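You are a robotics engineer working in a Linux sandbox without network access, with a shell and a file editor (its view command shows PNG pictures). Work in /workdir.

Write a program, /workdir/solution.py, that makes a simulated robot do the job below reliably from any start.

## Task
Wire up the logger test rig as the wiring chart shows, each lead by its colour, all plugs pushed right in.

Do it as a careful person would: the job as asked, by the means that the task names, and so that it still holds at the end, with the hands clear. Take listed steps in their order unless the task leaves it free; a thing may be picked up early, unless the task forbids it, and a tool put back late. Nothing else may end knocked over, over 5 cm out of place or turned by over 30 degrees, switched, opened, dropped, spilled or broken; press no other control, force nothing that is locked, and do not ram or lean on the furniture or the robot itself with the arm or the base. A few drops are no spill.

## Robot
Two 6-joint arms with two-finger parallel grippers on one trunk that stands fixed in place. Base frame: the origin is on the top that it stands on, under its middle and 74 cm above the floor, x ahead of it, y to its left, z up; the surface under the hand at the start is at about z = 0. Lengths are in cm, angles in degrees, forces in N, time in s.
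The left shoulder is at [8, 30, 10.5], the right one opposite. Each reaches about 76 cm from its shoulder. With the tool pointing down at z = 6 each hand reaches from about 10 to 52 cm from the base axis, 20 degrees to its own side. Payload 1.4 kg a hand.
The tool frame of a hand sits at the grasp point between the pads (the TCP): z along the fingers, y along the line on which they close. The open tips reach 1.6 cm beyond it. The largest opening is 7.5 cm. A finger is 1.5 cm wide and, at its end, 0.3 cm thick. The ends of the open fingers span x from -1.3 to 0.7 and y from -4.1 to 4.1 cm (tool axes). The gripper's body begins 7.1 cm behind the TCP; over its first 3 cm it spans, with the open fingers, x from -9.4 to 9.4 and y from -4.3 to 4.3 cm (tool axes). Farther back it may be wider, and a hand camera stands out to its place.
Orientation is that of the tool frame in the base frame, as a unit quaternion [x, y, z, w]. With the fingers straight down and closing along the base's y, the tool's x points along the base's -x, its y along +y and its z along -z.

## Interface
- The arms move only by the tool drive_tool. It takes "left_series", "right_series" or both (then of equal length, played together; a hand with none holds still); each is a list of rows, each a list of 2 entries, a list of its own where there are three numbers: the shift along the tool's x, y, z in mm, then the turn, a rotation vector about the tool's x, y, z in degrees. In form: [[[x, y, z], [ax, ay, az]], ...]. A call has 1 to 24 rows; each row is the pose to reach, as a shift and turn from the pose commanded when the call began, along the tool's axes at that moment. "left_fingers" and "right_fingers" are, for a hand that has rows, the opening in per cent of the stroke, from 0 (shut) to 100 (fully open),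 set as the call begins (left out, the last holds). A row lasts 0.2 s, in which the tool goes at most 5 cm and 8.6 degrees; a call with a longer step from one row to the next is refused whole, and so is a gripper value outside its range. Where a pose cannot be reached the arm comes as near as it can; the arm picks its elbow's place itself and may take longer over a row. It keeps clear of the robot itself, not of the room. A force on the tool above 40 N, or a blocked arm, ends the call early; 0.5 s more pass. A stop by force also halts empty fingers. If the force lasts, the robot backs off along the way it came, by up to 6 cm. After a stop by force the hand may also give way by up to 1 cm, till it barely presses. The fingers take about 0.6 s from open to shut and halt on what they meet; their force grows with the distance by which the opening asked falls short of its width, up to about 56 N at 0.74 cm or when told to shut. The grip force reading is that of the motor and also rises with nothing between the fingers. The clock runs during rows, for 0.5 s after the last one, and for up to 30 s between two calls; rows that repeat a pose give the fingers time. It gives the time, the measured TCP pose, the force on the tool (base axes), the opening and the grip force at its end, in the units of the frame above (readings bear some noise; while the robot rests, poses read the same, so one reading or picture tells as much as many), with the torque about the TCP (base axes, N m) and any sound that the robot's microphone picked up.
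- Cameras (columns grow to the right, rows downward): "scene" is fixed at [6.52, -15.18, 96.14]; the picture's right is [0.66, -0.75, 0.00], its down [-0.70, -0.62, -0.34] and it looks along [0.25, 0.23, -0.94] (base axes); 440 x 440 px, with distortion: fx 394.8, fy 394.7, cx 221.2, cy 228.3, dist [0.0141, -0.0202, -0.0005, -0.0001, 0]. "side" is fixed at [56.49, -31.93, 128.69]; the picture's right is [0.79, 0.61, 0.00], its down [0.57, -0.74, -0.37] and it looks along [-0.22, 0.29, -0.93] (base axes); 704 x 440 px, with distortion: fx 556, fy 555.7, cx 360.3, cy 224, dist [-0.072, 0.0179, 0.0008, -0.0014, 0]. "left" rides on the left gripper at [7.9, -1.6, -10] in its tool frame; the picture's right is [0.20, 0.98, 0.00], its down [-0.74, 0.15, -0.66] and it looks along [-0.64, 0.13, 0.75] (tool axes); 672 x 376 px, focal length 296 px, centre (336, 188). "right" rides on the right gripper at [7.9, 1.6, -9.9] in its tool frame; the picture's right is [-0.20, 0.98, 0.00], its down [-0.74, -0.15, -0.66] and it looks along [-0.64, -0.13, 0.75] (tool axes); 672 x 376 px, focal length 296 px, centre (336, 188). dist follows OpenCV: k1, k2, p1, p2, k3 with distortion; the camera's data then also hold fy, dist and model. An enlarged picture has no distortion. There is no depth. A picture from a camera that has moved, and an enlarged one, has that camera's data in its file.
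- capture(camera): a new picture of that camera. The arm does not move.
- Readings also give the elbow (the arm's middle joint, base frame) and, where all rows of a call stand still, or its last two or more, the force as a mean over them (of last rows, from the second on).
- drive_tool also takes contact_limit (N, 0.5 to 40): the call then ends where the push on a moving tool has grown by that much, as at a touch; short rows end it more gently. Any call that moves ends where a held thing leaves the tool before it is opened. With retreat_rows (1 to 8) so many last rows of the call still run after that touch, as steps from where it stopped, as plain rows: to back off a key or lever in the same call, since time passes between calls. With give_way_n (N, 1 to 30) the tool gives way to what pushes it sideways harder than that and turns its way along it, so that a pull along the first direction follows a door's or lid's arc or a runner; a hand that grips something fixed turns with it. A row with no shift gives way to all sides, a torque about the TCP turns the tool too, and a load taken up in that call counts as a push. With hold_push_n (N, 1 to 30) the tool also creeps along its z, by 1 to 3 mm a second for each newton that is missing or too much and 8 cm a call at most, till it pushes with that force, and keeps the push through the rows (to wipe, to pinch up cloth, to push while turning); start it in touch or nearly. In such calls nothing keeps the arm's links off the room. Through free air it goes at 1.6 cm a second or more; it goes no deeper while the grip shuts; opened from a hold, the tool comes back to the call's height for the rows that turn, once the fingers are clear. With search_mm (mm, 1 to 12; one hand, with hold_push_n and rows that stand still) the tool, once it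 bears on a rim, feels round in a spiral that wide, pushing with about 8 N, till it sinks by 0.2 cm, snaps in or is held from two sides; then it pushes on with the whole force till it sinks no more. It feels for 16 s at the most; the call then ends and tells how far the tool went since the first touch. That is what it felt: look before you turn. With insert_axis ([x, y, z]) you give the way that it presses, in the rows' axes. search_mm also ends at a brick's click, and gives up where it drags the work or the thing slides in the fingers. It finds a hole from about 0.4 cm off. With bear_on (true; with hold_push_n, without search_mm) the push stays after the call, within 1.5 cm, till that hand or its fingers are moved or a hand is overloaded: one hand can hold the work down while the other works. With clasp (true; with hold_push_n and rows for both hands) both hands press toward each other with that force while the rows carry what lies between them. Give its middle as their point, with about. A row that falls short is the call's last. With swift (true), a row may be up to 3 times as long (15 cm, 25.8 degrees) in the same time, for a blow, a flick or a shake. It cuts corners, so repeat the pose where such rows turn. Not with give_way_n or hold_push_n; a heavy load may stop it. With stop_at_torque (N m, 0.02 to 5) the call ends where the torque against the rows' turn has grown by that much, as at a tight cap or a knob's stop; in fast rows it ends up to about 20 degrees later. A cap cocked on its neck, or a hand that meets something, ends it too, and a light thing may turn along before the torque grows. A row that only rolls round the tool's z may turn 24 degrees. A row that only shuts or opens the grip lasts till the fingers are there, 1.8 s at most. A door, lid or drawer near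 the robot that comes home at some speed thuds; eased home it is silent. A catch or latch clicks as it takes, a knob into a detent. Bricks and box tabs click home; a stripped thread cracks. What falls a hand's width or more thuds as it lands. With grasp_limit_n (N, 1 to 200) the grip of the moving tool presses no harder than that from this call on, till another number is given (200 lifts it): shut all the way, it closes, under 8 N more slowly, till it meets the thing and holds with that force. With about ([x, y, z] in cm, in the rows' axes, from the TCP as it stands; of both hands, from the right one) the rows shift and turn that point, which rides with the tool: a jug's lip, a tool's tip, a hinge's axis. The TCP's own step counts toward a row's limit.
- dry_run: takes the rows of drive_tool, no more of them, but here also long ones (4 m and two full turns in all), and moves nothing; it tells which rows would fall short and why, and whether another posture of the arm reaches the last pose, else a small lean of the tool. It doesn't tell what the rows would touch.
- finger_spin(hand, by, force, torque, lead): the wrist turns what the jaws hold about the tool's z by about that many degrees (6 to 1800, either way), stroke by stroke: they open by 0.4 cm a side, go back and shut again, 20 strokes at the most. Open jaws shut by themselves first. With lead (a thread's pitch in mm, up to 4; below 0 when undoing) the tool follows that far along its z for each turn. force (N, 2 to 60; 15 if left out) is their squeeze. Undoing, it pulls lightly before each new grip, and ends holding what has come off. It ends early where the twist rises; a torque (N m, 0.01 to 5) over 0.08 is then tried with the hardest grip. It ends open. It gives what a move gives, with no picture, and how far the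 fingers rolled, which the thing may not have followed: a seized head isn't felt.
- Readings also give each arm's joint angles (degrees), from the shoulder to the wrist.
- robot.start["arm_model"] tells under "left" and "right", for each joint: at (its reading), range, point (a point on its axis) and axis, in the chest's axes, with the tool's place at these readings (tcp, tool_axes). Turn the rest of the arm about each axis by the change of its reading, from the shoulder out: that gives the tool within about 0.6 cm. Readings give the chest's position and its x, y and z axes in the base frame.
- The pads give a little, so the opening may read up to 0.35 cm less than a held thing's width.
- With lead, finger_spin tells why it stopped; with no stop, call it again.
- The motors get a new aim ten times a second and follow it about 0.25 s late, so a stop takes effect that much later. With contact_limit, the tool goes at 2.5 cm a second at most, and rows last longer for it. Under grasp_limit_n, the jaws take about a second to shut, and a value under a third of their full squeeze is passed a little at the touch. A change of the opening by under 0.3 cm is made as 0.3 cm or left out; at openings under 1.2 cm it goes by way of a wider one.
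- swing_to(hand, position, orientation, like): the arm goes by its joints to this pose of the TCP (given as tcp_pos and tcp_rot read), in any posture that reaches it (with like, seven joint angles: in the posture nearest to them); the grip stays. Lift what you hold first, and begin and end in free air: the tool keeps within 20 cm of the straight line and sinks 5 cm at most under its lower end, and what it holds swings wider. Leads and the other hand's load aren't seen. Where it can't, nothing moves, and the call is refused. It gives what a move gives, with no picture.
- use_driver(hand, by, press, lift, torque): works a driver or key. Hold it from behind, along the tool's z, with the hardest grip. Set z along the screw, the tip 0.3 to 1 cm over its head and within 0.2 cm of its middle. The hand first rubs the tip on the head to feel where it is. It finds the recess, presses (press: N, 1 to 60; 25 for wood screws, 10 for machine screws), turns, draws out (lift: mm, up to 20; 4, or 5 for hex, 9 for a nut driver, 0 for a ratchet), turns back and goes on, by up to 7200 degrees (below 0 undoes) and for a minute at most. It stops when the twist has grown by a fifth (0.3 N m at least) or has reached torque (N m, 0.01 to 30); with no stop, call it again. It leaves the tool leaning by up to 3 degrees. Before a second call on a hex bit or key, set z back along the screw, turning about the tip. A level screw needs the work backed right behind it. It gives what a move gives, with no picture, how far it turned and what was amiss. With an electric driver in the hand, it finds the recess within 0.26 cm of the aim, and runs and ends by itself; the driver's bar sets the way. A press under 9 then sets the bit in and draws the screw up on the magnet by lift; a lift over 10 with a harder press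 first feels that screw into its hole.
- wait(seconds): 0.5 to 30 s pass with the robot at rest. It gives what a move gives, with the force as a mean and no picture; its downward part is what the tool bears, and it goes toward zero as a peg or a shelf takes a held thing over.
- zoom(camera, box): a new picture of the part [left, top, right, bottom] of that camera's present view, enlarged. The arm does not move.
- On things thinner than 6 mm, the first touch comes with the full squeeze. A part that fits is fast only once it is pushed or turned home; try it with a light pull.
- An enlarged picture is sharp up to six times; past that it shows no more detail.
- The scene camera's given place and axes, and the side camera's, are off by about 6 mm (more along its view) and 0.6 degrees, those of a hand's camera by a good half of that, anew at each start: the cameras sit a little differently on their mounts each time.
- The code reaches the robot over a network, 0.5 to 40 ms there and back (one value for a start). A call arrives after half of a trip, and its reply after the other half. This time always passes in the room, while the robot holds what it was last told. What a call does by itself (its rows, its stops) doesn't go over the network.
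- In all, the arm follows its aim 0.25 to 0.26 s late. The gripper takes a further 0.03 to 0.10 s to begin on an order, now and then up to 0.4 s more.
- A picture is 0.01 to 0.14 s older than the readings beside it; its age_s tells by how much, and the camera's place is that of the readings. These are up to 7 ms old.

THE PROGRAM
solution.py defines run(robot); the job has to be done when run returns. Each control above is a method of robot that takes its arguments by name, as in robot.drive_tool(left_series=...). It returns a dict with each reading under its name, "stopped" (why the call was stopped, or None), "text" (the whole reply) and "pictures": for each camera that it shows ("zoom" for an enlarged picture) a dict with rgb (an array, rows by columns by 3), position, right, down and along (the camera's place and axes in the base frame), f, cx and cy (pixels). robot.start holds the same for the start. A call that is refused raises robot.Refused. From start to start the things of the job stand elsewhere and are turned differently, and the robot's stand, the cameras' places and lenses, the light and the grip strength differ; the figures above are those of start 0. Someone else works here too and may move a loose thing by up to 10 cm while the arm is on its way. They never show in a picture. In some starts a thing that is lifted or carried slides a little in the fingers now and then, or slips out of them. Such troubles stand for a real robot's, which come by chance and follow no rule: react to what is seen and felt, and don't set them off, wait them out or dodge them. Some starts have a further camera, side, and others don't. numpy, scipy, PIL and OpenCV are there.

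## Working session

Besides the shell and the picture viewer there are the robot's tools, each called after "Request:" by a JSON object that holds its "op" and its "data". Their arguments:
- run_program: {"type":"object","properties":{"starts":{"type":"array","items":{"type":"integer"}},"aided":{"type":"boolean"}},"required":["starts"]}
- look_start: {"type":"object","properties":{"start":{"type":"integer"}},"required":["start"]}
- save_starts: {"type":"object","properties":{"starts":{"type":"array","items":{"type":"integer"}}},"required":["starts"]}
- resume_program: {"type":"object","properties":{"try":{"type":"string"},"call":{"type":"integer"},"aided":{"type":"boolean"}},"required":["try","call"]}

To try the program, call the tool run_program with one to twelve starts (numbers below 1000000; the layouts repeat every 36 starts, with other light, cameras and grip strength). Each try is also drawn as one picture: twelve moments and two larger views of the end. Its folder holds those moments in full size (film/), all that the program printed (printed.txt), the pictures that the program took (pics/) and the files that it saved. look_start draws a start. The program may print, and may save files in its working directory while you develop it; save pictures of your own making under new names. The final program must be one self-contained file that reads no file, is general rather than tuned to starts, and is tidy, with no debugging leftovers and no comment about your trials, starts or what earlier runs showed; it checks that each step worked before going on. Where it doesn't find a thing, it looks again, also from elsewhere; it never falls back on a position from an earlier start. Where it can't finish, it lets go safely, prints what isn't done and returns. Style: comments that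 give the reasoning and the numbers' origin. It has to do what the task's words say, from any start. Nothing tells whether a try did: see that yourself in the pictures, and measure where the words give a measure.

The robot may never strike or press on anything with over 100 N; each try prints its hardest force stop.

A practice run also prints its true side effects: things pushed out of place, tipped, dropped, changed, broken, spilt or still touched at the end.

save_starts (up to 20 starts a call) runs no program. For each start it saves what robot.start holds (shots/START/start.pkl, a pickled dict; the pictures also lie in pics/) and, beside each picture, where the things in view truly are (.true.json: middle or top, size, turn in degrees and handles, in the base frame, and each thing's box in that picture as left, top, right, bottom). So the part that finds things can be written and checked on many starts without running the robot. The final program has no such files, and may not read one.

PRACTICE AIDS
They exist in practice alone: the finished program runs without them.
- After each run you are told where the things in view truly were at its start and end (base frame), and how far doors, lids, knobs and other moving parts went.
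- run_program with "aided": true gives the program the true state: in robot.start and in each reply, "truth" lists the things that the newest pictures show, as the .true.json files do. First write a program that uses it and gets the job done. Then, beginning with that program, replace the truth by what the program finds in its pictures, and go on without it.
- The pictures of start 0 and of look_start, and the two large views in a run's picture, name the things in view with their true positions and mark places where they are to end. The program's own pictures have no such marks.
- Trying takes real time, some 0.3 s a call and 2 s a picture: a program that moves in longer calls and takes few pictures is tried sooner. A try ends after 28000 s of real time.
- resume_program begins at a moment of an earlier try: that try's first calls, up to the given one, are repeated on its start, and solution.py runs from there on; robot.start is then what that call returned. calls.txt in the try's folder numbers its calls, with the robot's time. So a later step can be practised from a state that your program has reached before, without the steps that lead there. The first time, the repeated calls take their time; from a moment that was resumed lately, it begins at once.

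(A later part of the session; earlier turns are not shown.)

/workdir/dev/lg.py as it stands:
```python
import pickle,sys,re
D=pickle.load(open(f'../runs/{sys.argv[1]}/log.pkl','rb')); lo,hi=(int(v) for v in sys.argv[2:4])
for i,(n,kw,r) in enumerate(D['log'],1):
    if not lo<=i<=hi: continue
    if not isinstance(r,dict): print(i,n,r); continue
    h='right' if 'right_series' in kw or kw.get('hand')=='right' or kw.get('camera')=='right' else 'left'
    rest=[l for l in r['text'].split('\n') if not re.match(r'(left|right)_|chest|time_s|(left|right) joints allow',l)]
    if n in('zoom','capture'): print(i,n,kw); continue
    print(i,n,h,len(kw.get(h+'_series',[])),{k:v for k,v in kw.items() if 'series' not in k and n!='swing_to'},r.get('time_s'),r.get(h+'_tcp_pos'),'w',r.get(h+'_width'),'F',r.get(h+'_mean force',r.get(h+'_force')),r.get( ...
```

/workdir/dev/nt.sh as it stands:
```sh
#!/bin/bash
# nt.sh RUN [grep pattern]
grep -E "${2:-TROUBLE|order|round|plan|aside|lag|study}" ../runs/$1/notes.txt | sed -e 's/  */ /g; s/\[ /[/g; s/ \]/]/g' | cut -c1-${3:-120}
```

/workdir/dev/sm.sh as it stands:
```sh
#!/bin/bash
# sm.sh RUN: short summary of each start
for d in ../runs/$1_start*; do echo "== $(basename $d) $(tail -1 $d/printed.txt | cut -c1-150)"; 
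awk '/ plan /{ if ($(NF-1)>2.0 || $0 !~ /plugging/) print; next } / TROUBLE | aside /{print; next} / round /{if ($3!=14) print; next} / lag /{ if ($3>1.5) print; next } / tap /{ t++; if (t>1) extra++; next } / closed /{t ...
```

```bash
cd /workdir/dev; ./sm.sh 026 45; python3 lg.py 026_start19 1 13 j | cut -c1-330
```

```text
== 026_start16 All 14 plugs are right in.
extra taps 1 snaps 14
== 026_start18 All 14 plugs are right in.
308 plan LOGGER SCL left plugging [35. 1.8 0. -16. 2.05] 0 cost 2.06 2.32
705 TROUBLE green the fingers did not close on the plug alone
722 plan RECEIVER RX right cable [35. 6.2 0. 24. 1.4] 2 cost 2.62 3.09
731 aside [-12.89 -29.64 0.6] -68.91 1.35
788 inspect RECEIVER RX 1.20 0.91 1.00
888 inspect RECEIVER RX 1.21 0.92 1.00
extra taps 0 snaps 14
== 026_start19 Not done: the red plug in SUPPLY PWR, the black plug in SUPPLY GND, the blue plug in SENSOR SDA, the yellow plug in SENSOR SCL, the red plug in LOGGER
extra taps 0 snaps 
== 026_start20 All 14 plugs are right in.
828 inspect RECEIVER TX 1.21 0.87 1.00
extra taps 0 snaps 14
== 026_start21 All 14 plugs are right in.
534 plan LOGGER GND left cable [35. 5. 0. 0. 2.05] 2 cost 1.70 1.63
543 aside [-4.77 5.35 0.6] 0.00 0.41
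667 plan SUPPLY PWR left cable [35. 5. 0. -12. 1.4] 4 cost 2.11 2.47
675 aside [-4.58 29.65 0.6] 0.00 0.45
808 TROUBLE blue stopped in row 3 (left hand): the held thing left the tool; the commanded pose is now the mea
extra taps 1 snaps 14
== 026_start22 All 14 plugs are right in.
707 plan LOGGER GND left plugging [35. 2.1 0. 0. 2.05] 0 cost 2.74 2.75
815 inspect SUPPLY GND 1.18 0.88 0.97
827 push (9, 18, 21, 21, 17, 8) [1.5 0.12 0.16] 
extra taps 2 snaps 14
== 026_start23 All 14 plugs are right in.
extra taps 3 snaps 14
== 026_start24 Not done: the orange plug in LOGGER RX.
81 push (9, 18, 21, 21, 17, 8) [1.04 -0.14 0.16] 
87 inspect LOGGER TX 0.77 0.92 1.00
319 plan LOGGER RX right plugging [35. 1.8 0. 8. 2.6] 2 cost 2.82 2.84
364 push (9, 18, 21, 21, 17, 8) [1.24 -0.16 0.17] 
370 inspect LOGGER RX 1.00 0.81 1.00
379 push (9, 18, 21, 21, 17, 8) [1.19 -0.17 0.04] 
385 inspect LOGGER RX 1.05 0.79 0.67
394 push (9, 18, 21, 21, 17, 8) [1.35 -0.2 0.08] 
400 inspect LOGGER RX 1.00 0.79 0.67
410 push (9, 18, 21, 21, 17, 8) [1.27 -0.18 0.05] 
416 inspect LOGGER RX 1.02 0.82 0.67
424 push (9, 18, 21, 21, 17, 8) [1.33 -0.23 0.09] 
430 inspect LOGGER RX 1.02 0.80 0.67
440 push (9, 18, 21, 21, 17, 8) [1.28 -0.19 0.02] 
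446 inspect LOGGER RX 1.04 0.78 0.67
455 push (9, 18, 21, 21, 17, 8) [1.37 -0.28 0.08] 
461 inspect LOGGER RX 1.03 0.81 0.67
469 push (9, 18, 21, 21, 17, 8) [1.18 -0.23 0.02] 
613 TROUBLE yellow stopped in row 3 (left hand): the held thing left the tool; the commanded pose is now the m
983 inspect LOGGER RX 1.03 0.64 0.66
986 inspect LOGGER RX 1.01 0.76 0.67
998 round 13
1001 inspect LOGGER RX 0.97 0.71 0.65
1010 push (9, 18, 21, 21, 17, 8) [1.33 -0.25 0.03] 
1016 inspect LOGGER RX 1.00 0.72 0.66
1025 push (9, 18, 21, 21, 17, 8) [1.26 -0.21 0.1] 
1031 inspect LOGGER RX 1.05 0.78 0.66
1040 push (9, 18, 21, 21, 17, 8) [1.27 -0.23 -0.03] 
1046 inspect LOGGER RX 1.04 0.75 0.67
1055 push (9, 18, 21, 21, 17, 8) [1.39 -0.22 0.11] 
1061 inspect LOGGER RX 1.03 0.70 0.67
1069 push (9, 18, 21, 21, 17, 8) [1.4 -0.27 0.07] 
1075 inspect LOGGER RX 1.03 0.74 0.67
1083 push (9, 18, 21, 21, 17, 8) [1.3 -0.22 0.09] 
1089 inspect LOGGER RX 1.03 0.77 0.65
1097 push (9, 18, 21, 21, 17, 8) [1.39 -0.28 0.07] 
1103 inspect LOGGER RX 1.04 0.75 0.67
1111 push (9, 18, 21, 21, 17, 8) [1.23 -0.24 -0.03] 
1117 inspect LOGGER RX 1.03 0.75 0.67
1126 push (9, 18, 21, 21, 17, 8) [1.29 -0.22 -0.07] 
1132 inspect LOGGER RX 1.05 0.79 0.67
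1142 push (9, 18, 21, 21, 17, 8) [1.35 -0.21 0.08] 
1177 inspect LOGGER RX 1.07 0.68 0.67
1180 inspect LOGGER RX 1.10 0.79 0.67
1192 round 13
== 026_start25 All 14 plugs are right in.
extra taps 1 snaps 14
1 drive_tool left 3 {} 1.2 [35.64, 29.54, 15.93] w 7.49 F [1.7, 0.2, 1.2] [0.6, 16.6, 0.0, 77.8, 86.5, 89.7, 0.5]  
2 swing_to left 0 {} 2.4 [29.09, 6.72, 20.1] w 7.49 F [0.5, 0.9, 0.1] [48.9, 4.8, 0.0, 82.2, 75.4, 107.9, 45.8]  
3 capture {'camera': 'left'}
4 drive_tool left 7 {} 4.6 [28.27, 18.33, 7.93] w 7.49 F [0.1, -0.8, 0.7] [28.6, -27.2, 0.0, 139.9, 32.1, 93.7, 8.5]  
5 capture {'camera': 'left'}
6 drive_tool left 9 {} 7.0 [30.07, 24.22, 7.81] w 7.49 F [0.2, 0.3, 0.0] [22.0, -21.1, 0.0, 134.7, 41.5, 112.6, 42.5]  
7 capture {'camera': 'left'}
8 drive_tool left 8 {} 9.1 [24.83, 16.06, 16.03] w 7.49 F [-2.1, -0.2, -0.7] [30.6, -2.0, 0.0, 98.2, 81.5, 89.6, 31.8]  
9 capture {'camera': 'left'}
10 drive_tool left 5 {} 10.7 [14.82, 16.42, 16.23] w 7.49 F [0.9, -0.7, 1.0] [48.4, -21.5, 0.0, 112.6, 84.2, 93.1, 48.9]  
11 capture {'camera': 'left'}
12 drive_tool left 8 {} 12.2 [14.81, 26.57, 15.9] w 7.49 F [-0.5, -0.7, 1.2] [14.5, -36.8, 0.0, 120.5, 87.5, 90.2, 15.5]  ['left hand out of reach, approached as far as the arm can: row 4 (row 4: joint 4 at its end (1 is at the shoulder); short by 1.0 cm and 0.0 degrees)']
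13 drive_tool left 6 {} 13.9 [27.06, 35.3, 17.09] w 7.49 F [-1.7, -1.6, -0.3] [-15.2, -10.0, 0.0, 102.3, 78.6, 85.0, -13.6]  
```

```bash
cd /workdir/dev; ./nt.sh 025_start10 "^(6[01][0-9]|62[0-9]|63[0-9]|77[0-9]|78[0-9]|79[0-9]|80[0-5]) " 110; ./nt.sh 025_start14 "^(36[0-9]|37[0-9]|38[0-9]) " 110;  ./nt.sh 025_start9 "^(24[0-9]|25[0-9]|26[0-9]|30[0-9]|31[0-9]) " 110; python3 L.py 026_start24 3 0.7 87,370,416,1180; cp v/a.png v/b.png; python3 L.py 025_start9 3 0.7 262,291,310
```

```text
600 tap LOGGER SCL [-0.02 -0.16 0.09] [0.21 0.14 0.09 -0.22 -0.04 0.15]
603 grip 0.92 [-0.01 -0. -0. 0.03 -0. 0.02]
609 tap LOGGER SCL [0.3 0.05 0.09] [0.21 0.14 0.09 -0.22 -0.04 0.15]
610 in 0.88 [0.11 0.14]
611 push (9, 11, 14, 14, 10, 8) [1.11 0.15 0.15] 
612 push (9, 13, 16, 16, 12, 8) [1.13 0.16 0.16] 
613 push (9, 15, 18, 18, 14, 8) [1.11 0.15 0.15] 
614 push (9, 18, 21, 21, 17, 8) [1.09 0.14 0.15] 
615 push (6, 3, 1, 0) [0.85 0.02 0.11] 
621 inspect LOGGER SCL 0.77 0.93 1.00
628 push (9, 11, 14, 14, 10, 8) [1.11 0.04 0.14] 
629 push (9, 13, 16, 16, 12, 8) [1.51 0.06 0.15] snap 
630 push (6, 3, 1, 0) [1.32 0.01 0.06] 
635 inspect LOGGER SCL 1.27 0.92 1.00
639 find red [(1.49, [-6.5, 20.0])]
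771 grip 0.90 [-0.02 -0. 0.01 -0.1 0.01 0.]
777 tap SENSOR SDA [0.36 0.04 0.08] [0.33 0.06 -0.45 0.34 0.27 0.15]
778 in 0.92 [0.08 0.17]
779 push (9, 11, 14, 14, 10, 8) [1.35 0.09 0.2] snap 
780 push (6, 3, 1, 0) [1.19 0.02 0.1] 
785 inspect SENSOR SDA 1.16 0.87 1.00
793 push (9, 11, 14, 14, 10, 8) [1.59 0.25 0.06] 
794 push (9, 13, 16, 16, 12, 8) [1.56 0.15 0.1] 
795 push (9, 15, 18, 18, 14, 8) [1.57 0.08 0.1] 
796 push (9, 18, 21, 21, 17, 8) [1.8 0.11 0.2] 
797 push (6, 3, 1, 0) [1.61 0.08 -0.] 
802 inspect SENSOR SDA 1.52 0.87 1.00
805 find blue [(1.55, [-5.7, 38.9])]
360 grip 0.96 [0. 0.01 0.01 0.19 0.08 0.38]
363 tap SENSOR SCL [0.31 0.09 0.17] 0
364 in 0.85 [0.19 0.24]
365 push (9, 11, 14, 14, 10, 8) [1.29 0.21 0.23] snap 
366 push (6, 3, 1, 0) [1.19 0.12 0.12] 
371 inspect SENSOR SCL 1.18 0.88 1.00
376 push (9, 11, 14, 14, 10, 8) [1.48 0.23 0.13] 
377 push (9, 13, 16, 16, 12, 8) [1.5 0.27 0.18] 
378 push (9, 15, 18, 18, 14, 8) [1.49 0.28 0.17] 
379 push (9, 18, 21, 21, 17, 8) [1.53 0.37 0.13] 
380 push (6, 3, 1, 0) [1.28 0.07 0.06] 
385 inspect SENSOR SCL 1.28 0.89 1.00
388 find yellow [(1.42, [-7.7, 4.0]), (0.94, [-2.3, 17.4]), (0.85, [-7.0, 17.6]), (0.71, [-11.0, 18.0])]
249 grip 0.94 [-0.02 -0.02 0. -0.34 -0.1 -0.52]
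253 tap LOGGER GND [0.29 -0.02 0.05] 0
254 in 0.87 [-0.06 0.09]
255 push (9, 11, 14, 14, 10, 8) [1.08 -0.04 0.12] 
256 push (9, 13, 16, 16, 12, 8) [1.47 -0.05 0.1] snap 
257 push (6, 3, 1, 0) [1.29 0.05 0.04] 
262 inspect LOGGER GND 1.03 0.72 0.95
267 push (9, 11, 14, 14, 10, 8) [1.2 -0.08 0.01] 
268 push (9, 13, 16, 16, 12, 8) [1.22 -0.07 0.03] 
269 push (9, 15, 18, 18, 14, 8) [1.22 -0.1 0.02] 
300 push (9, 13, 16, 16, 12, 8) [1.24 -0.08 0.06] 
301 push (9, 15, 18, 18, 14, 8) [1.26 -0.08 0.1] 
302 push (9, 18, 21, 21, 17, 8) [1.26 -0.1 0.1] 
303 push (6, 3, 1, 0) [1.11 0.02 -0.02] 
308 inspect LOGGER GND 1.22 0.81 0.96
311 find red [(1.55, [-7.3, 17.4]), (1.41, [-7.6, 21.3])]
```

View /workdir/dev/v/b.png

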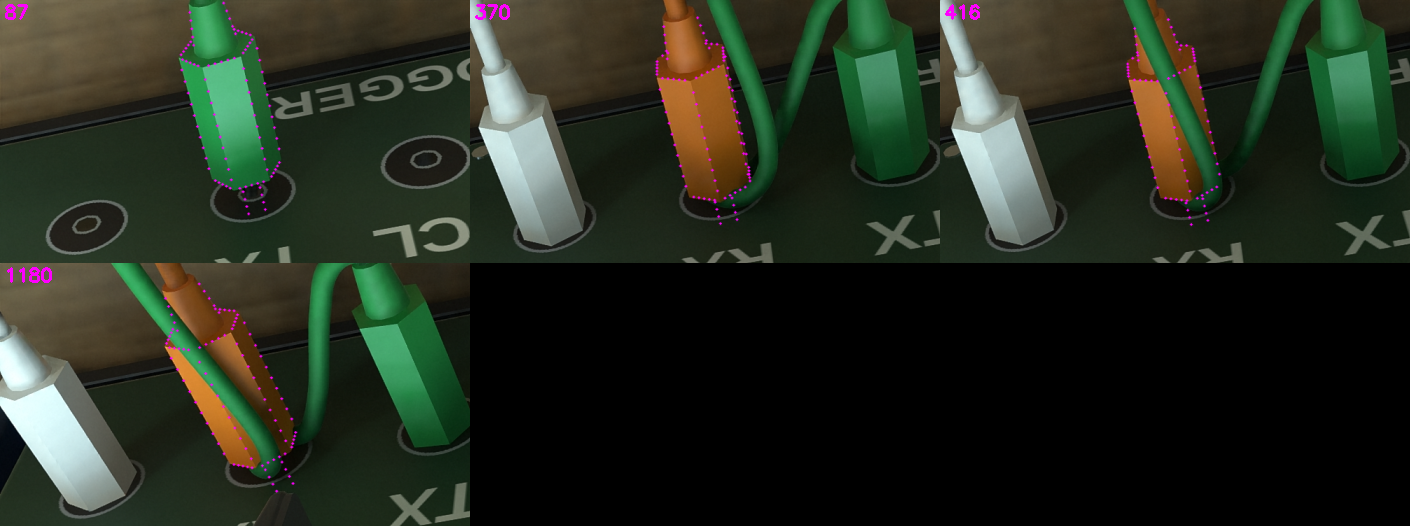

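View /workdir/dev/v/a.png

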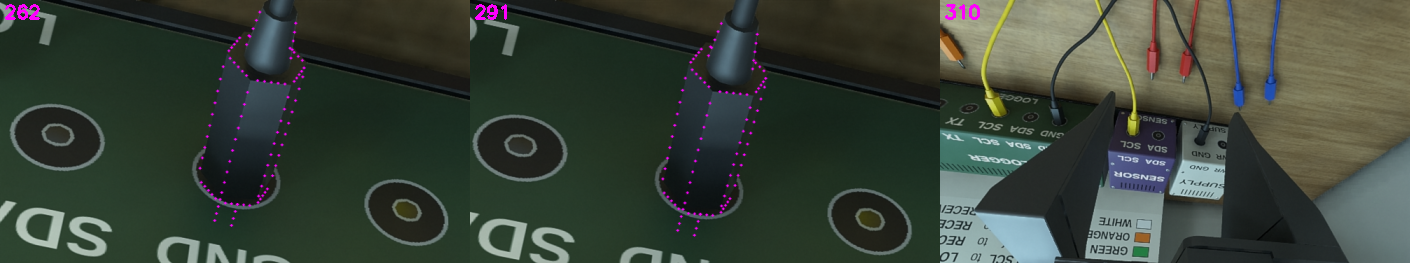

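```bash
cd /workdir/dev; ./nt.sh 026_start24 "^(31[0-9]|3[2-6][0-9]) " 120; python3 L.py 026_start24 3 0.7 305:366; ./nt.sh 026_start24 "plan" 100 | head -8
```

```text
319 study orange [-6.66 -4.85 0.63] 30.55 0.02 0.77 1.00
319 way 2.22 [0. 0. 0.] [-0.28 -0.69 1.]
319 plan LOGGER RX right plugging [35. 1.8 0. 8. 2.6] 2 cost 2.82 2.84
323 perch 0.97 1.00 [-0.14 -0.06 -0.03 0.06 0.56 0.]
327 closed 1.20 [-0.07 -0. -0.1] [0.09 0.05 0.42 0.46 -0.19 0.04]
327 way 2.42 [0. 0. 0.] [-0.23 0.38 1.]
332 lag 0.96 [-9. -2.54 9.4]
333 grip 0.79 [-0.18 0.06 0.02 -7.34 -4.34 1.15]
333 room 0.20 0
337 lag 0.87 [-4.84 -6.9 8.71]
338 lag 0.72 [-4.84 -6.9 7.26]
339 lag 0.70 [-4.84 -6.9 5.81]
341 grip 0.81 [-0.02 0. 0.01 -5.78 -0.01 0.06]
347 tap LOGGER RX [-0.05 0.37 0.03] [-0.32 0.07 0.3 -0.22 2.16 -0.21]
350 grip 0.80 [-0.01 -0.01 0.02 46.16 -2.72 0.54]
352 tap LOGGER RX [0.07 -0.03 0.03] [-0.32 0.07 0.3 -0.22 2.16 -0.21]
355 grip 0.83 [-0.02 -0.01 0.01 -0.16 0.16 -0.13]
359 tap LOGGER RX [0.18 -0.08 0.06] [-0.32 0.07 0.3 -0.22 2.16 -0.21]
360 in 0.82 [-0.14 0.13]
361 push (9, 11, 14, 14, 10, 8) [1.01 -0.17 0.12] 
362 push (9, 13, 16, 16, 12, 8) [1.2 -0.15 0.15] 
363 push (9, 15, 18, 18, 14, 8) [1.23 -0.14 0.16] 
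364 push (9, 18, 21, 21, 17, 8) [1.24 -0.16 0.17] 
365 push (6, 3, 1, 0) [1.06 -0.17 0.04] 
46 plan LOGGER TX right plugging [35. 1.8 0. 8. 2.6] 0 cost 0.10 0.33
119 plan RECEIVER RX right plugging [35. 1.8 0. 0. 2.6] 2 cost 0.00 0.00
167 plan LOGGER PPS right plugging [35. 1.8 0. 16. 2.6] 0 cost 0.30 1.71
218 plan RECEIVER PPS right plugging [35. 1.8 0. -16. 2.6] -2 cost 0.30 0.83
266 plan RECEIVER TX right plugging [35. 1.8 0. 0. 2.05] 0 cost 0.72 0.79
319 plan LOGGER RX right plugging [35. 1.8 0. 8. 2.6] 2 cost 2.82 2.84
488 plan SUPPLY PWR left plugging [35. 1.8 0. 0. 2.6] 0 cost 0.00 0.00
544 plan SUPPLY GND left plugging [35. 1.8 0. 16. 2.6] -2 cost 0.30 1.29
```

View /workdir/dev/v/a.png

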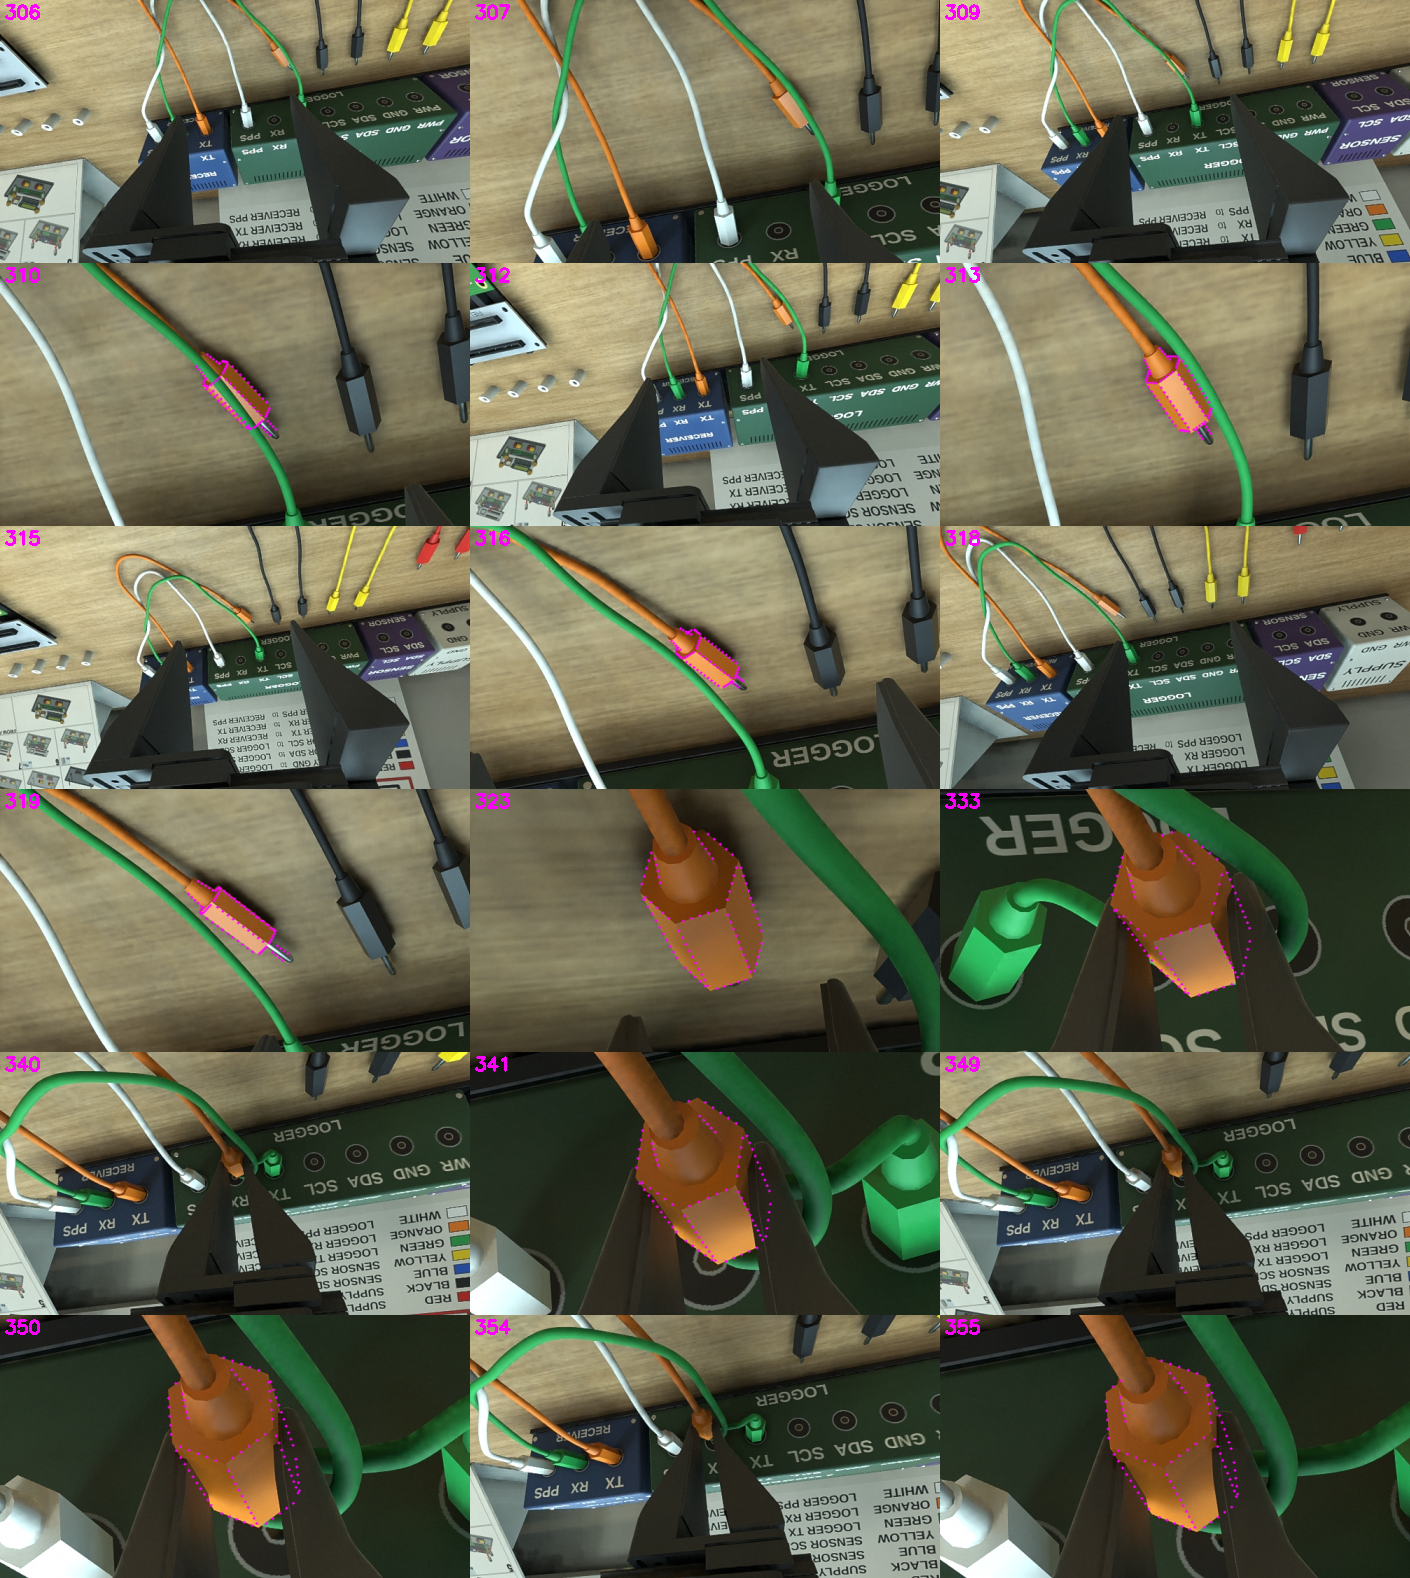

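```bash
cd /workdir/dev && wc -l p*.py && cat p1_base.py
```

```text
  170 p1_base.py
  244 p2_arm.py
  197 p3_rig.py
  408 p4_see.py
  259 p5_grip.py
  478 p6_job.py
 1756 total
import collections
import contextlib
import copy
import functools
import itertools

import cv2
import numpy as np
from scipy import ndimage
from scipy.spatial import KDTree
from scipy.spatial.transform import Rotation

# ---------------------------------------------------------------------------------------------
# The things of the job. Lengths are in cm; the sizes were measured in hand-camera pictures.
# ---------------------------------------------------------------------------------------------

# All places are given in the rig's frame: x into the sockets, y to the left along their row, z up
# from the bench, with the origin under the logger's middle socket.
# Sockets are 3.4 apart within a unit and 5.8 across units.
SOCKETS = {
    'SUPPLY PWR': 28.6, 'SUPPLY GND': 25.2, 'SENSOR SDA': 19.4, 'SENSOR SCL': 16.0,
    'LOGGER PWR': 10.2, 'LOGGER GND': 6.8, 'LOGGER SDA': 3.4, 'LOGGER SCL': 0.0,
    'LOGGER TX': -3.4, 'LOGGER RX': -6.8, 'LOGGER PPS': -10.2,
    'RECEIVER TX': -16.0, 'RECEIVER RX': -19.4, 'RECEIVER PPS': -22.8}
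SOCKET_Z = 4.6
RIG_BOX = np.array([[-0.05, -25.3, 0], [10, 31.1, 8.3]])      # the four units; their base plate is 0.5 wider
SCREWS_Y = (21.3, 14.1, 12.1, -12.1, -14.1, -24.7)   # lower corners of the three dark fronts
SCREW_Z = 1.4
LANDMARKS = np.array([[0, y, SOCKET_Z] for y in SOCKETS.values()] + [[-0.025, y, SCREW_Z] for y in SCREWS_Y])

# The wiring chart that stands behind the rig, line by line.
CHART = {
    'red': ('SUPPLY PWR', 'LOGGER PWR'),
    'black': ('SUPPLY GND', 'LOGGER GND'),
    'blue': ('SENSOR SDA', 'LOGGER SDA'),
    'yellow': ('SENSOR SCL', 'LOGGER SCL'),
    'green': ('LOGGER TX', 'RECEIVER RX'),
    'orange': ('LOGGER RX', 'RECEIVER TX'),
    'white': ('LOGGER PPS', 'RECEIVER PPS')}
COLOUR_OF = {socket: colour for colour, sockets in CHART.items() for socket in sockets}
OTHER_END = {one: other for sockets in CHART.values() for one, other in (sockets, sockets[::-1])}

HANDS = ('left', 'right')


class Trouble(Exception):
    """A step did not work out. The job then tidies up, looks again and tries anew."""


# ---------------------------------------------------------------------------------------------
# Geometry. Poses are 4 x 4 matrices.
# ---------------------------------------------------------------------------------------------

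def rot(vector):
    """Rotation matrix of a rotation vector in degrees."""
    return cv2.Rodrigues(np.radians(np.asarray(vector, float)))[0]


def rotvec(matrix):
    return Rotation.from_matrix(matrix).as_rotvec(degrees=True)


def pose(position=(0, 0, 0), rotation=np.eye(3)):
    T = np.eye(4)
    T[:3, :3], T[:3, 3] = rotation, position
    return T


def inv(T):
    return pose(-T[:3, :3].T @ T[:3, 3], T[:3, :3].T)


def apply(T, points):
    return np.asarray(points, float) @ T[:3, :3].T + T[:3, 3]


def shifted(T, by):
    return pose(T[:3, 3] + by, T[:3, :3])


def nudge(values):
    """The pose of a shift (cm) and a rotation vector (degrees)."""
    return pose(values[:3], rot(values[3:]))


def difference(A, B):
    """Shift and rotation vector, in the axes that both are given in, that take pose B to pose A."""
    return np.r_[A[:3, 3] - B[:3, 3], rotvec(A[:3, :3] @ B[:3, :3].T)]


def heading(T):
    """Direction of a frame's x axis seen from above, in degrees."""
    return np.degrees(np.arctan2(T[1, 0], T[0, 0]))


def wrap(angle):
    return (angle + 180) % 360 - 180


def route(start, ends, step, turn):
    """Poses along straight lines through `ends`, at most `step` cm and `turn` degrees apart."""
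    path = [start]
    for end in ends:
        start, way = path[-1], difference(end, path[-1])
        count = int(max(np.linalg.norm(way[:3]) / step, np.linalg.norm(way[3:]) / turn)) + 1
        path += [pose(start[:3, 3] + way[:3] * k / count, rot(way[3:] * k / count) @ start[:3, :3])
                 for k in range(1, count + 1)]
    return path[1:]


def tool_axes(yaw, tilt):
    """Fingers down, closing across the heading `yaw`, their tips leaning ahead by `tilt`."""
    return rot([0, 0, yaw]) @ rot([0, -tilt, 0]) @ np.diag([-1.0, 1.0, -1.0])


class View:
    """One hand-camera picture, with the arm's state and the best estimate of where it was taken."""

    def __init__(self, picture, arm):
        self.rgb = np.ascontiguousarray(picture['rgb'])
        self.arm, self.joints, self.opening, self.filled = arm, arm.joints, arm.opening, set(arm.filled)
        self.f = picture['f']
        # The given centre counts from the picture's corner, arrays count from its first pixel's middle.
        self.centre = np.array([picture['cx'], picture['cy']]) - 0.5
        axes = np.stack([picture['right'], picture['down'], picture['along']], axis=1)
        self.read = pose(picture['position'], Rotation.from_matrix(axes).as_matrix())
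        self.lash = arm.lash
        self.T = arm.camera_of(self)

    def shares(self):
        return paint_shares(self.rgb, self.arm.wood)

    def tones(self):
        """The square root evens out the edges of dark and of bright things."""
        return cv2.GaussianBlur(np.sqrt(self.rgb.astype(np.float32)), (0, 0), 0.8)

    def blind(self):
        return blind(self)

    def project(self, points, T=None):
        local = apply(inv(self.T if T is None else T), points)
        return local[..., :2] / np.maximum(local[..., 2:], 0.5) * self.f + self.centre

    def rays(self, pixels):
        pixels = np.asarray(pixels, float)
        return np.concatenate([(pixels - self.centre) / self.f, np.ones_like(pixels[..., :1])], -1) @ self.T[:3, :3].T

    def slopes(self, points):
        """How the points' pixels move per cm that the points move: an array of 2 x 3 matrices."""
        local = apply(inv(self.T), points)
        J = np.zeros((len(local), 2, 3))
        J[:, 0, 0] = J[:, 1, 1] = 1
        J[:, :, 2] = -local[:, :2] / local[:, 2:]
        return (J * (self.f / local[:, 2])[:, None, None]) @ self.T[:3, :3].T

    def inside(self, pixels, margin=0):
        size = np.array(self.rgb.shape[1::-1])
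        return ((pixels >= margin) & (pixels <= size - 1 - margin)).all(axis=-1)

    def flatten(self, image, origin, across, down, size):
        """The picture as it would look printed on the plane origin + column * across + row * down."""
        K = np.array([[self.f, 0, self.centre[0]], [0, self.f, self.centre[1]], [0, 0, 1]])
        H = K @ self.T[:3, :3].T @ np.stack([across, down, origin - self.T[:3, 3]], axis=1)
        flat = cv2.warpPerspective(image, H, size, flags=cv2.INTER_LINEAR | cv2.WARP_INVERSE_MAP)
        columns, rows = np.meshgrid(np.arange(size[0]), np.arange(size[1]))
        flat[H[2, 0] * columns + H[2, 1] * rows + H[2, 2] < 1] = 0      # behind the camera
        return flat
```

```bash
cd /workdir/dev && cat p2_arm.py
```

```text
# ---------------------------------------------------------------------------------------------
# The arms
# ---------------------------------------------------------------------------------------------

class Arm:
    """Kinematics and motion of one arm, in true poses rather than in those that the motors read.

    `errors` holds what lies between the two, and is fitted to pictures by Calibration.
    """
    JOINTS = [0, 1, 3, 4, 5, 6]     # the readings list seven joints, of which the third is fixed
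    BASE, OFFSETS, SAG, MOUNT = slice(0, 6), slice(6, 12), slice(12, 15), slice(15, 21)
    # BASE: the robot's place (cm) and turn (degrees) in the rig's frame. OFFSETS: of each joint
    # (degrees). SAG: of the three lifting joints (degrees per N m). MOUNT: the camera's shift and
    # turn on the hand. The spreads follow the robot's data sheet.
    USUAL = np.r_[-45, np.zeros(11), 0.04, 0.07, 0.25, np.zeros(6)]
    SPREAD = np.r_[50, 50, 0.6, 1.0, 1.0, 20, 0.1, 1.0, 1.0, 2.0, 2.0, 2.0, 0.02, 0.03, 0.1,
                   0.25, 0.25, 0.4, 0.35, 0.35, 0.35]
    # Measured on the arm: free play of the first joint to either side (degrees), how far each joint
    # trails its command through friction (degrees), and the joints' stiffness (N m per radian).
    LASH = 0.16
    FRICTION = np.array([0.2, 0.42, 0.4, 0.35, 0.3, 0.25])
    STIFFNESS = np.array([80, 80, 80, 10, 10, 10])
    TRIM = np.array([0, -0.1, -0.15, 0, 0, 0])      # first guess of what offsets the droop (degrees)
    STRAIN = np.array([2, 2, 2, 5, 5, 5])           # how far some 6 N at the fingertips bend the joints

    def __init__(self, robot, name, filled):
        self.robot, self.name = robot, name
        self.filled = filled        # the job's set of sockets with a plug in them: these look different
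        self.side = 1 if name == 'left' else -1
        model, chest = robot.start['arm_model'][name], np.array(robot.start['chest position'])
        self.zero = np.array(model['at'])[self.JOINTS]
        self.limits = np.array(model['range'])[self.JOINTS]
        self.points = np.array(model['point'])[self.JOINTS] + chest
        axes = np.array(model['axis'])[self.JOINTS]
        self.axes = axes / np.linalg.norm(axes, axis=1, keepdims=True)
        tool = Rotation.from_matrix(np.array(model['tool_axes']).T).as_matrix()
        self.tool_at_zero = pose(np.array(model['tcp']) + chest, tool)
        self.errors = self.USUAL.copy()
        self.trim, self.strain = self.TRIM.copy(), 0
        self.calibration, self.wood = Calibration(self), None
        self.joints, self.lash = self.zero, 0.0
        self.take(robot.start)
        self.aim = self.read        # the pose last commanded, on which the next rows build
        self.meant = self.joints    # the joint readings that were meant by it
        self.lens = View(robot.start['pictures'][name], self)
        self.mount = inv(self.read) @ self.lens.read

    def take(self, reply):
        name, before = self.name, self.joints
        self.reply = reply
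        self.opening = reply[name + '_width']
        # The joints are given to 0.1 degrees only; the tool's pose, given to 0.01 cm, sharpens them.
        read = pose(reply[name + '_tcp_pos'], Rotation.from_quat(reply[name + '_tcp_rot']).as_matrix())
        joints = np.array(reply[name + '_joint angles'])[self.JOINTS]
        now, J = self.jacobian(joints)
        weights = 1 / np.repeat([0.012, 0.06], 3)
        J, miss = weights[:, None] * J, weights * difference(read, now)
        self.joints = joints + np.linalg.solve(J.T @ J + np.eye(6) / 0.04 ** 2, J.T @ miss)
        self.read = self.chain(self.joints)[0]
        self.lash = float(np.clip(self.lash + before[0] - self.joints[0], -self.LASH, self.LASH))

    # -- kinematics

    def chain(self, joints):
        """The tool's pose in the base frame, and each joint's axis and a point on it."""
        T, axes, points = np.eye(4), [], []
        for axis, point, angle in zip(self.axes, self.points, joints - self.zero):
            axes.append(T[:3, :3] @ axis)
            points.append(T[:3, :3] @ point + T[:3, 3])
            R = rot(axis * angle)
            T = T @ pose(point - R @ point, R)
        return T @ self.tool_at_zero, np.array(axes), np.array(points)

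    def jacobian(self, joints):
        """The tool's pose, and its shift (cm) and turn (degrees) per degree of each joint."""
        T, axes, points = self.chain(joints)
        return T, np.hstack([np.radians(np.cross(axes, T[:3, 3] - points)), axes]).T

    def gravity(self, joints):
        """Torque of the arm's own weight on the three lifting joints (N m).

        The masses (kg) of upper arm, forearm and hand are rough: the sag per N m is fitted.
        """
        T, axes, points = self.chain(joints)
        loads = [((points[1] + points[2]) / 2, 1.2), ((points[2] + points[3]) / 2, 1.0),
                 (0.7 * points[4] + 0.3 * T[:3, 3], 1.2)]
        levers = [sum(mass * (middle - points[j]) for middle, mass in loads[j - 1:]) for j in (1, 2, 3)]
        return 0.0981 * np.cross(axes[1:4], levers)[:, 2] * -1

    def true_joints(self, joints, lash):
        return joints + self.errors[self.OFFSETS] + np.r_[lash, self.errors[self.SAG] * self.gravity(joints), 0, 0]

    @property
    def base(self):
        return nudge(self.errors[self.BASE])

    @property
    def tool(self):
        return self.base @ self.chain(self.true_joints(self.joints, self.lash))[0]

    @property
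    def goal(self):
        return self.base @ self.chain(self.true_joints(self.meant, self.lash))[0]

    @property
    def camera_on_tool(self):
        return self.mount @ nudge(self.errors[self.MOUNT])

    def camera_of(self, view):
        hand = self.base @ self.chain(self.true_joints(view.joints, view.lash))[0]
        return hand @ inv(self.chain(view.joints)[0]) @ view.read @ nudge(self.errors[self.MOUNT])

    def solve(self, T, joints=None):
        """The joint readings at which the tool truly is at T, and what they miss it by.

        The miss is in cm, with 3 degrees counting as 1 cm.
        """
        joints = self.joints if joints is None else joints
        goal, weights = inv(self.base) @ T, np.repeat([1, 1 / 3], 3)
        for _ in range(50):
            now, J = self.jacobian(self.true_joints(joints, self.lash))
            J, miss = weights[:, None] * J, weights * difference(goal, now)
            step = np.linalg.solve(J.T @ J + 1e-4 * np.eye(6), J.T @ miss)
            joints, before = np.clip(joints + step * 25 / max(25, np.abs(step).max()), *self.limits.T), joints
            if np.abs(joints - before).max() < 0.003:
                break
        return joints, np.linalg.norm(miss)

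    def crowding(self, joints):
        """The outward shift that keeps the hand off the arm's own foot, which is 10.5 high; mostly zero.

        The robot stops where the camera comes within 8.3 cm of it or the fingers' root within 15
        (mapped with dry_run). Both get 1.2 cm more here.
        """
        away = apply(self.chain(joints)[0], [self.mount[:3, 3], [-6, 0, -5.6]]) - self.points[0] * [1, 1, 0]
        needed = np.sqrt(np.maximum(np.square([9.5, 16.2]) - np.maximum(away[:, 2] - 10.5, 0) ** 2, 0))
        shares = np.maximum(needed / np.hypot(away[:, 0], away[:, 1]) - 1, 0)
        return self.base[:3, :2] @ (shares @ away[:, :2])

    def reaches(self, T):
        """Whether the arm gets to a pose with 2 degrees to spare at every joint."""
        joints, miss = self.solve(T, self.zero)
        spare = min((joints - self.limits[:, 0]).min(), (self.limits[:, 1] - joints).min())
        return miss < 0.05 and spare > 2 and not self.crowding(joints).any()

    def leaning(self, position, yaw=0, tilt=4):
        """The most upright pose at this place, from `tilt` on, that the arm reaches; else None."""
        poses = (pose(position, tool_axes(yaw, t)) for t in range(tilt, 50, 4))
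        return next(filter(self.reaches, poses), None)

    def yielding(self, joints, push, point):
        """How far the joints give when the hand pushes with `push` N along x at a point."""
        T, J = self.jacobian(joints)
        force = self.base[0, :3] * push
        moment = np.cross(apply(inv(self.base), point) - T[:3, 3], force)
        return np.degrees((np.degrees(J[:3].T @ force) + J[3:].T @ moment) / 100 / self.STIFFNESS)

    # -- senses and motion

    def look(self, within=1.0):
        """A whole picture. The landmarks in it refine the arm's errors and tell the first joint's play."""
        view = View(self.robot.capture(camera=self.name)['pictures'][self.name], self)
        if self.calibration.add(view, within):
            self.lash = float(np.clip(self.lash + view.play[0], -2 * self.LASH, 2 * self.LASH))
        return view

    def zoom(self, point, width):
        """An enlarged picture that is `width` cm wide at the point."""
        camera = self.tool @ self.camera_on_tool
        size = np.array(self.lens.rgb.shape[1::-1])
        half = size / 2 * np.clip(width * self.lens.f / np.linalg.norm(point - camera[:3, 3]) / size[0], 1 / 6, 1)
        middle = np.clip(self.lens.project(point, camera), half, size - half)
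        box = [int(v) for v in np.r_[middle - half, middle + half]]
        return View(self.robot.zoom(camera=self.name, box=box)['pictures']['zoom'], self)

    def play(self, poses, opening=None, squeeze=200):
        """Commands these poses of the base frame, one a row, and notes what was heard meanwhile."""
        options = {} if opening is None else {self.name + '_fingers': float(opening / 7.5 * 100), 'grasp_limit_n': squeeze}
        poses, self.heard = route(self.aim, poses, 4.8, 8.3), ''      # a row's limits: 5 cm, 8.6 degrees
        for first in range(0, len(poses), 24):      # 24 rows fit in a call
            part = poses[first:first + 24]
            local = [inv(self.aim) @ T for T in part]
            rows = [[(10 * T[:3, 3]).tolist(), rotvec(T[:3, :3]).tolist()] for T in local]
            self.take(self.robot.drive_tool(**{self.name + '_series': rows}, **options))
            self.heard += str(self.reply.get('heard', ''))
            if self.reply['stopped'] or 'out of reach' in self.reply['text']:
                self.aim, self.meant = self.read, self.joints
                raise Trouble(self.reply['stopped'] or 'a pose was out of reach')
            self.aim = part[-1]

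    def follow(self, poses, pushes=None, point=None, opening=None):
        """Takes the tool through true poses, one a row, pushing along x at `point` with `pushes` N.

        Each joint is commanded ahead by its friction, and by what the push will bend it back.
        """
        joints, lash, lead, commands = self.joints, self.lash, np.zeros(6), []
        for k, T in enumerate(poses):
            before, joints = joints, self.solve(T, joints)[0]
            if self.crowding(joints).any():
                joints = self.solve(shifted(T, self.crowding(joints)), joints)[0]
            way = np.tanh((joints - before) / 0.04)
            lead = lead * (1 - np.abs(way)) + way * self.FRICTION
            lash = lash * (1 - abs(way[0])) - way[0] * self.LASH
            goal = joints + [self.lash - lash, 0, 0, 0, 0, 0]
            bend = 0 if pushes is None else self.yielding(goal, pushes[k], point)
            commands.append(self.chain(goal + self.trim + self.strain + lead + bend)[0])
        self.meant = joints
        self.play(commands, opening)
        return goal - self.joints

    def move(self, *targets, step=3.0, opening=None, strain=0):
        """Goes through true poses in straight lines, `step` cm a row. Gives how far it ends from the last (cm)."""
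        self.strain = strain
        miss = self.follow(route(self.goal, targets, step, 6) + [targets[-1]], opening=opening)
        lag = np.linalg.norm(difference(self.tool, self.goal)[:3])
        if lag < 0.5 and not np.any(strain):       # nothing holds the hand back, so the miss tells of the droop
            self.trim = np.clip(self.trim + 0.2 * np.clip(miss, -0.4, 0.4), -0.6, 0.6)
        return lag

    def settle(self, T, within=0.12):
        """Gets to within about a millimetre of a pose: each try scatters by that much.

        Where a lead holds the hand off, the joints are commanded beyond the pose, till the next plain move.
        """
        for _ in range(5):
            lag = self.move(T, step=0.5, strain=self.strain)
            if lag < within or (lag > 1 and np.any(self.strain)):       # a lead would have given way
                break
            if lag > 0.3:
                self.strain = np.clip(self.strain + 0.8 * (self.meant - self.joints), -self.STRAIN, self.STRAIN)
        return lag

    def fingers(self, opening, squeeze=200):
        """Sets the opening (cm) and the hardest squeeze (N); 200 means no limit."""
        self.play([self.aim] * 3, opening, squeeze)

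    def swing(self, T):
        """Goes to a true pose by the joints. Unlike rows, this sets the command to a known pose."""
        self.meant = self.solve(T, self.zero)[0]
        self.aim = self.chain(self.meant)[0]
        self.take(self.robot.swing_to(hand=self.name, position=self.aim[:3, 3].tolist(),
                                      orientation=Rotation.from_matrix(self.aim[:3, :3]).as_quat().tolist()))
```

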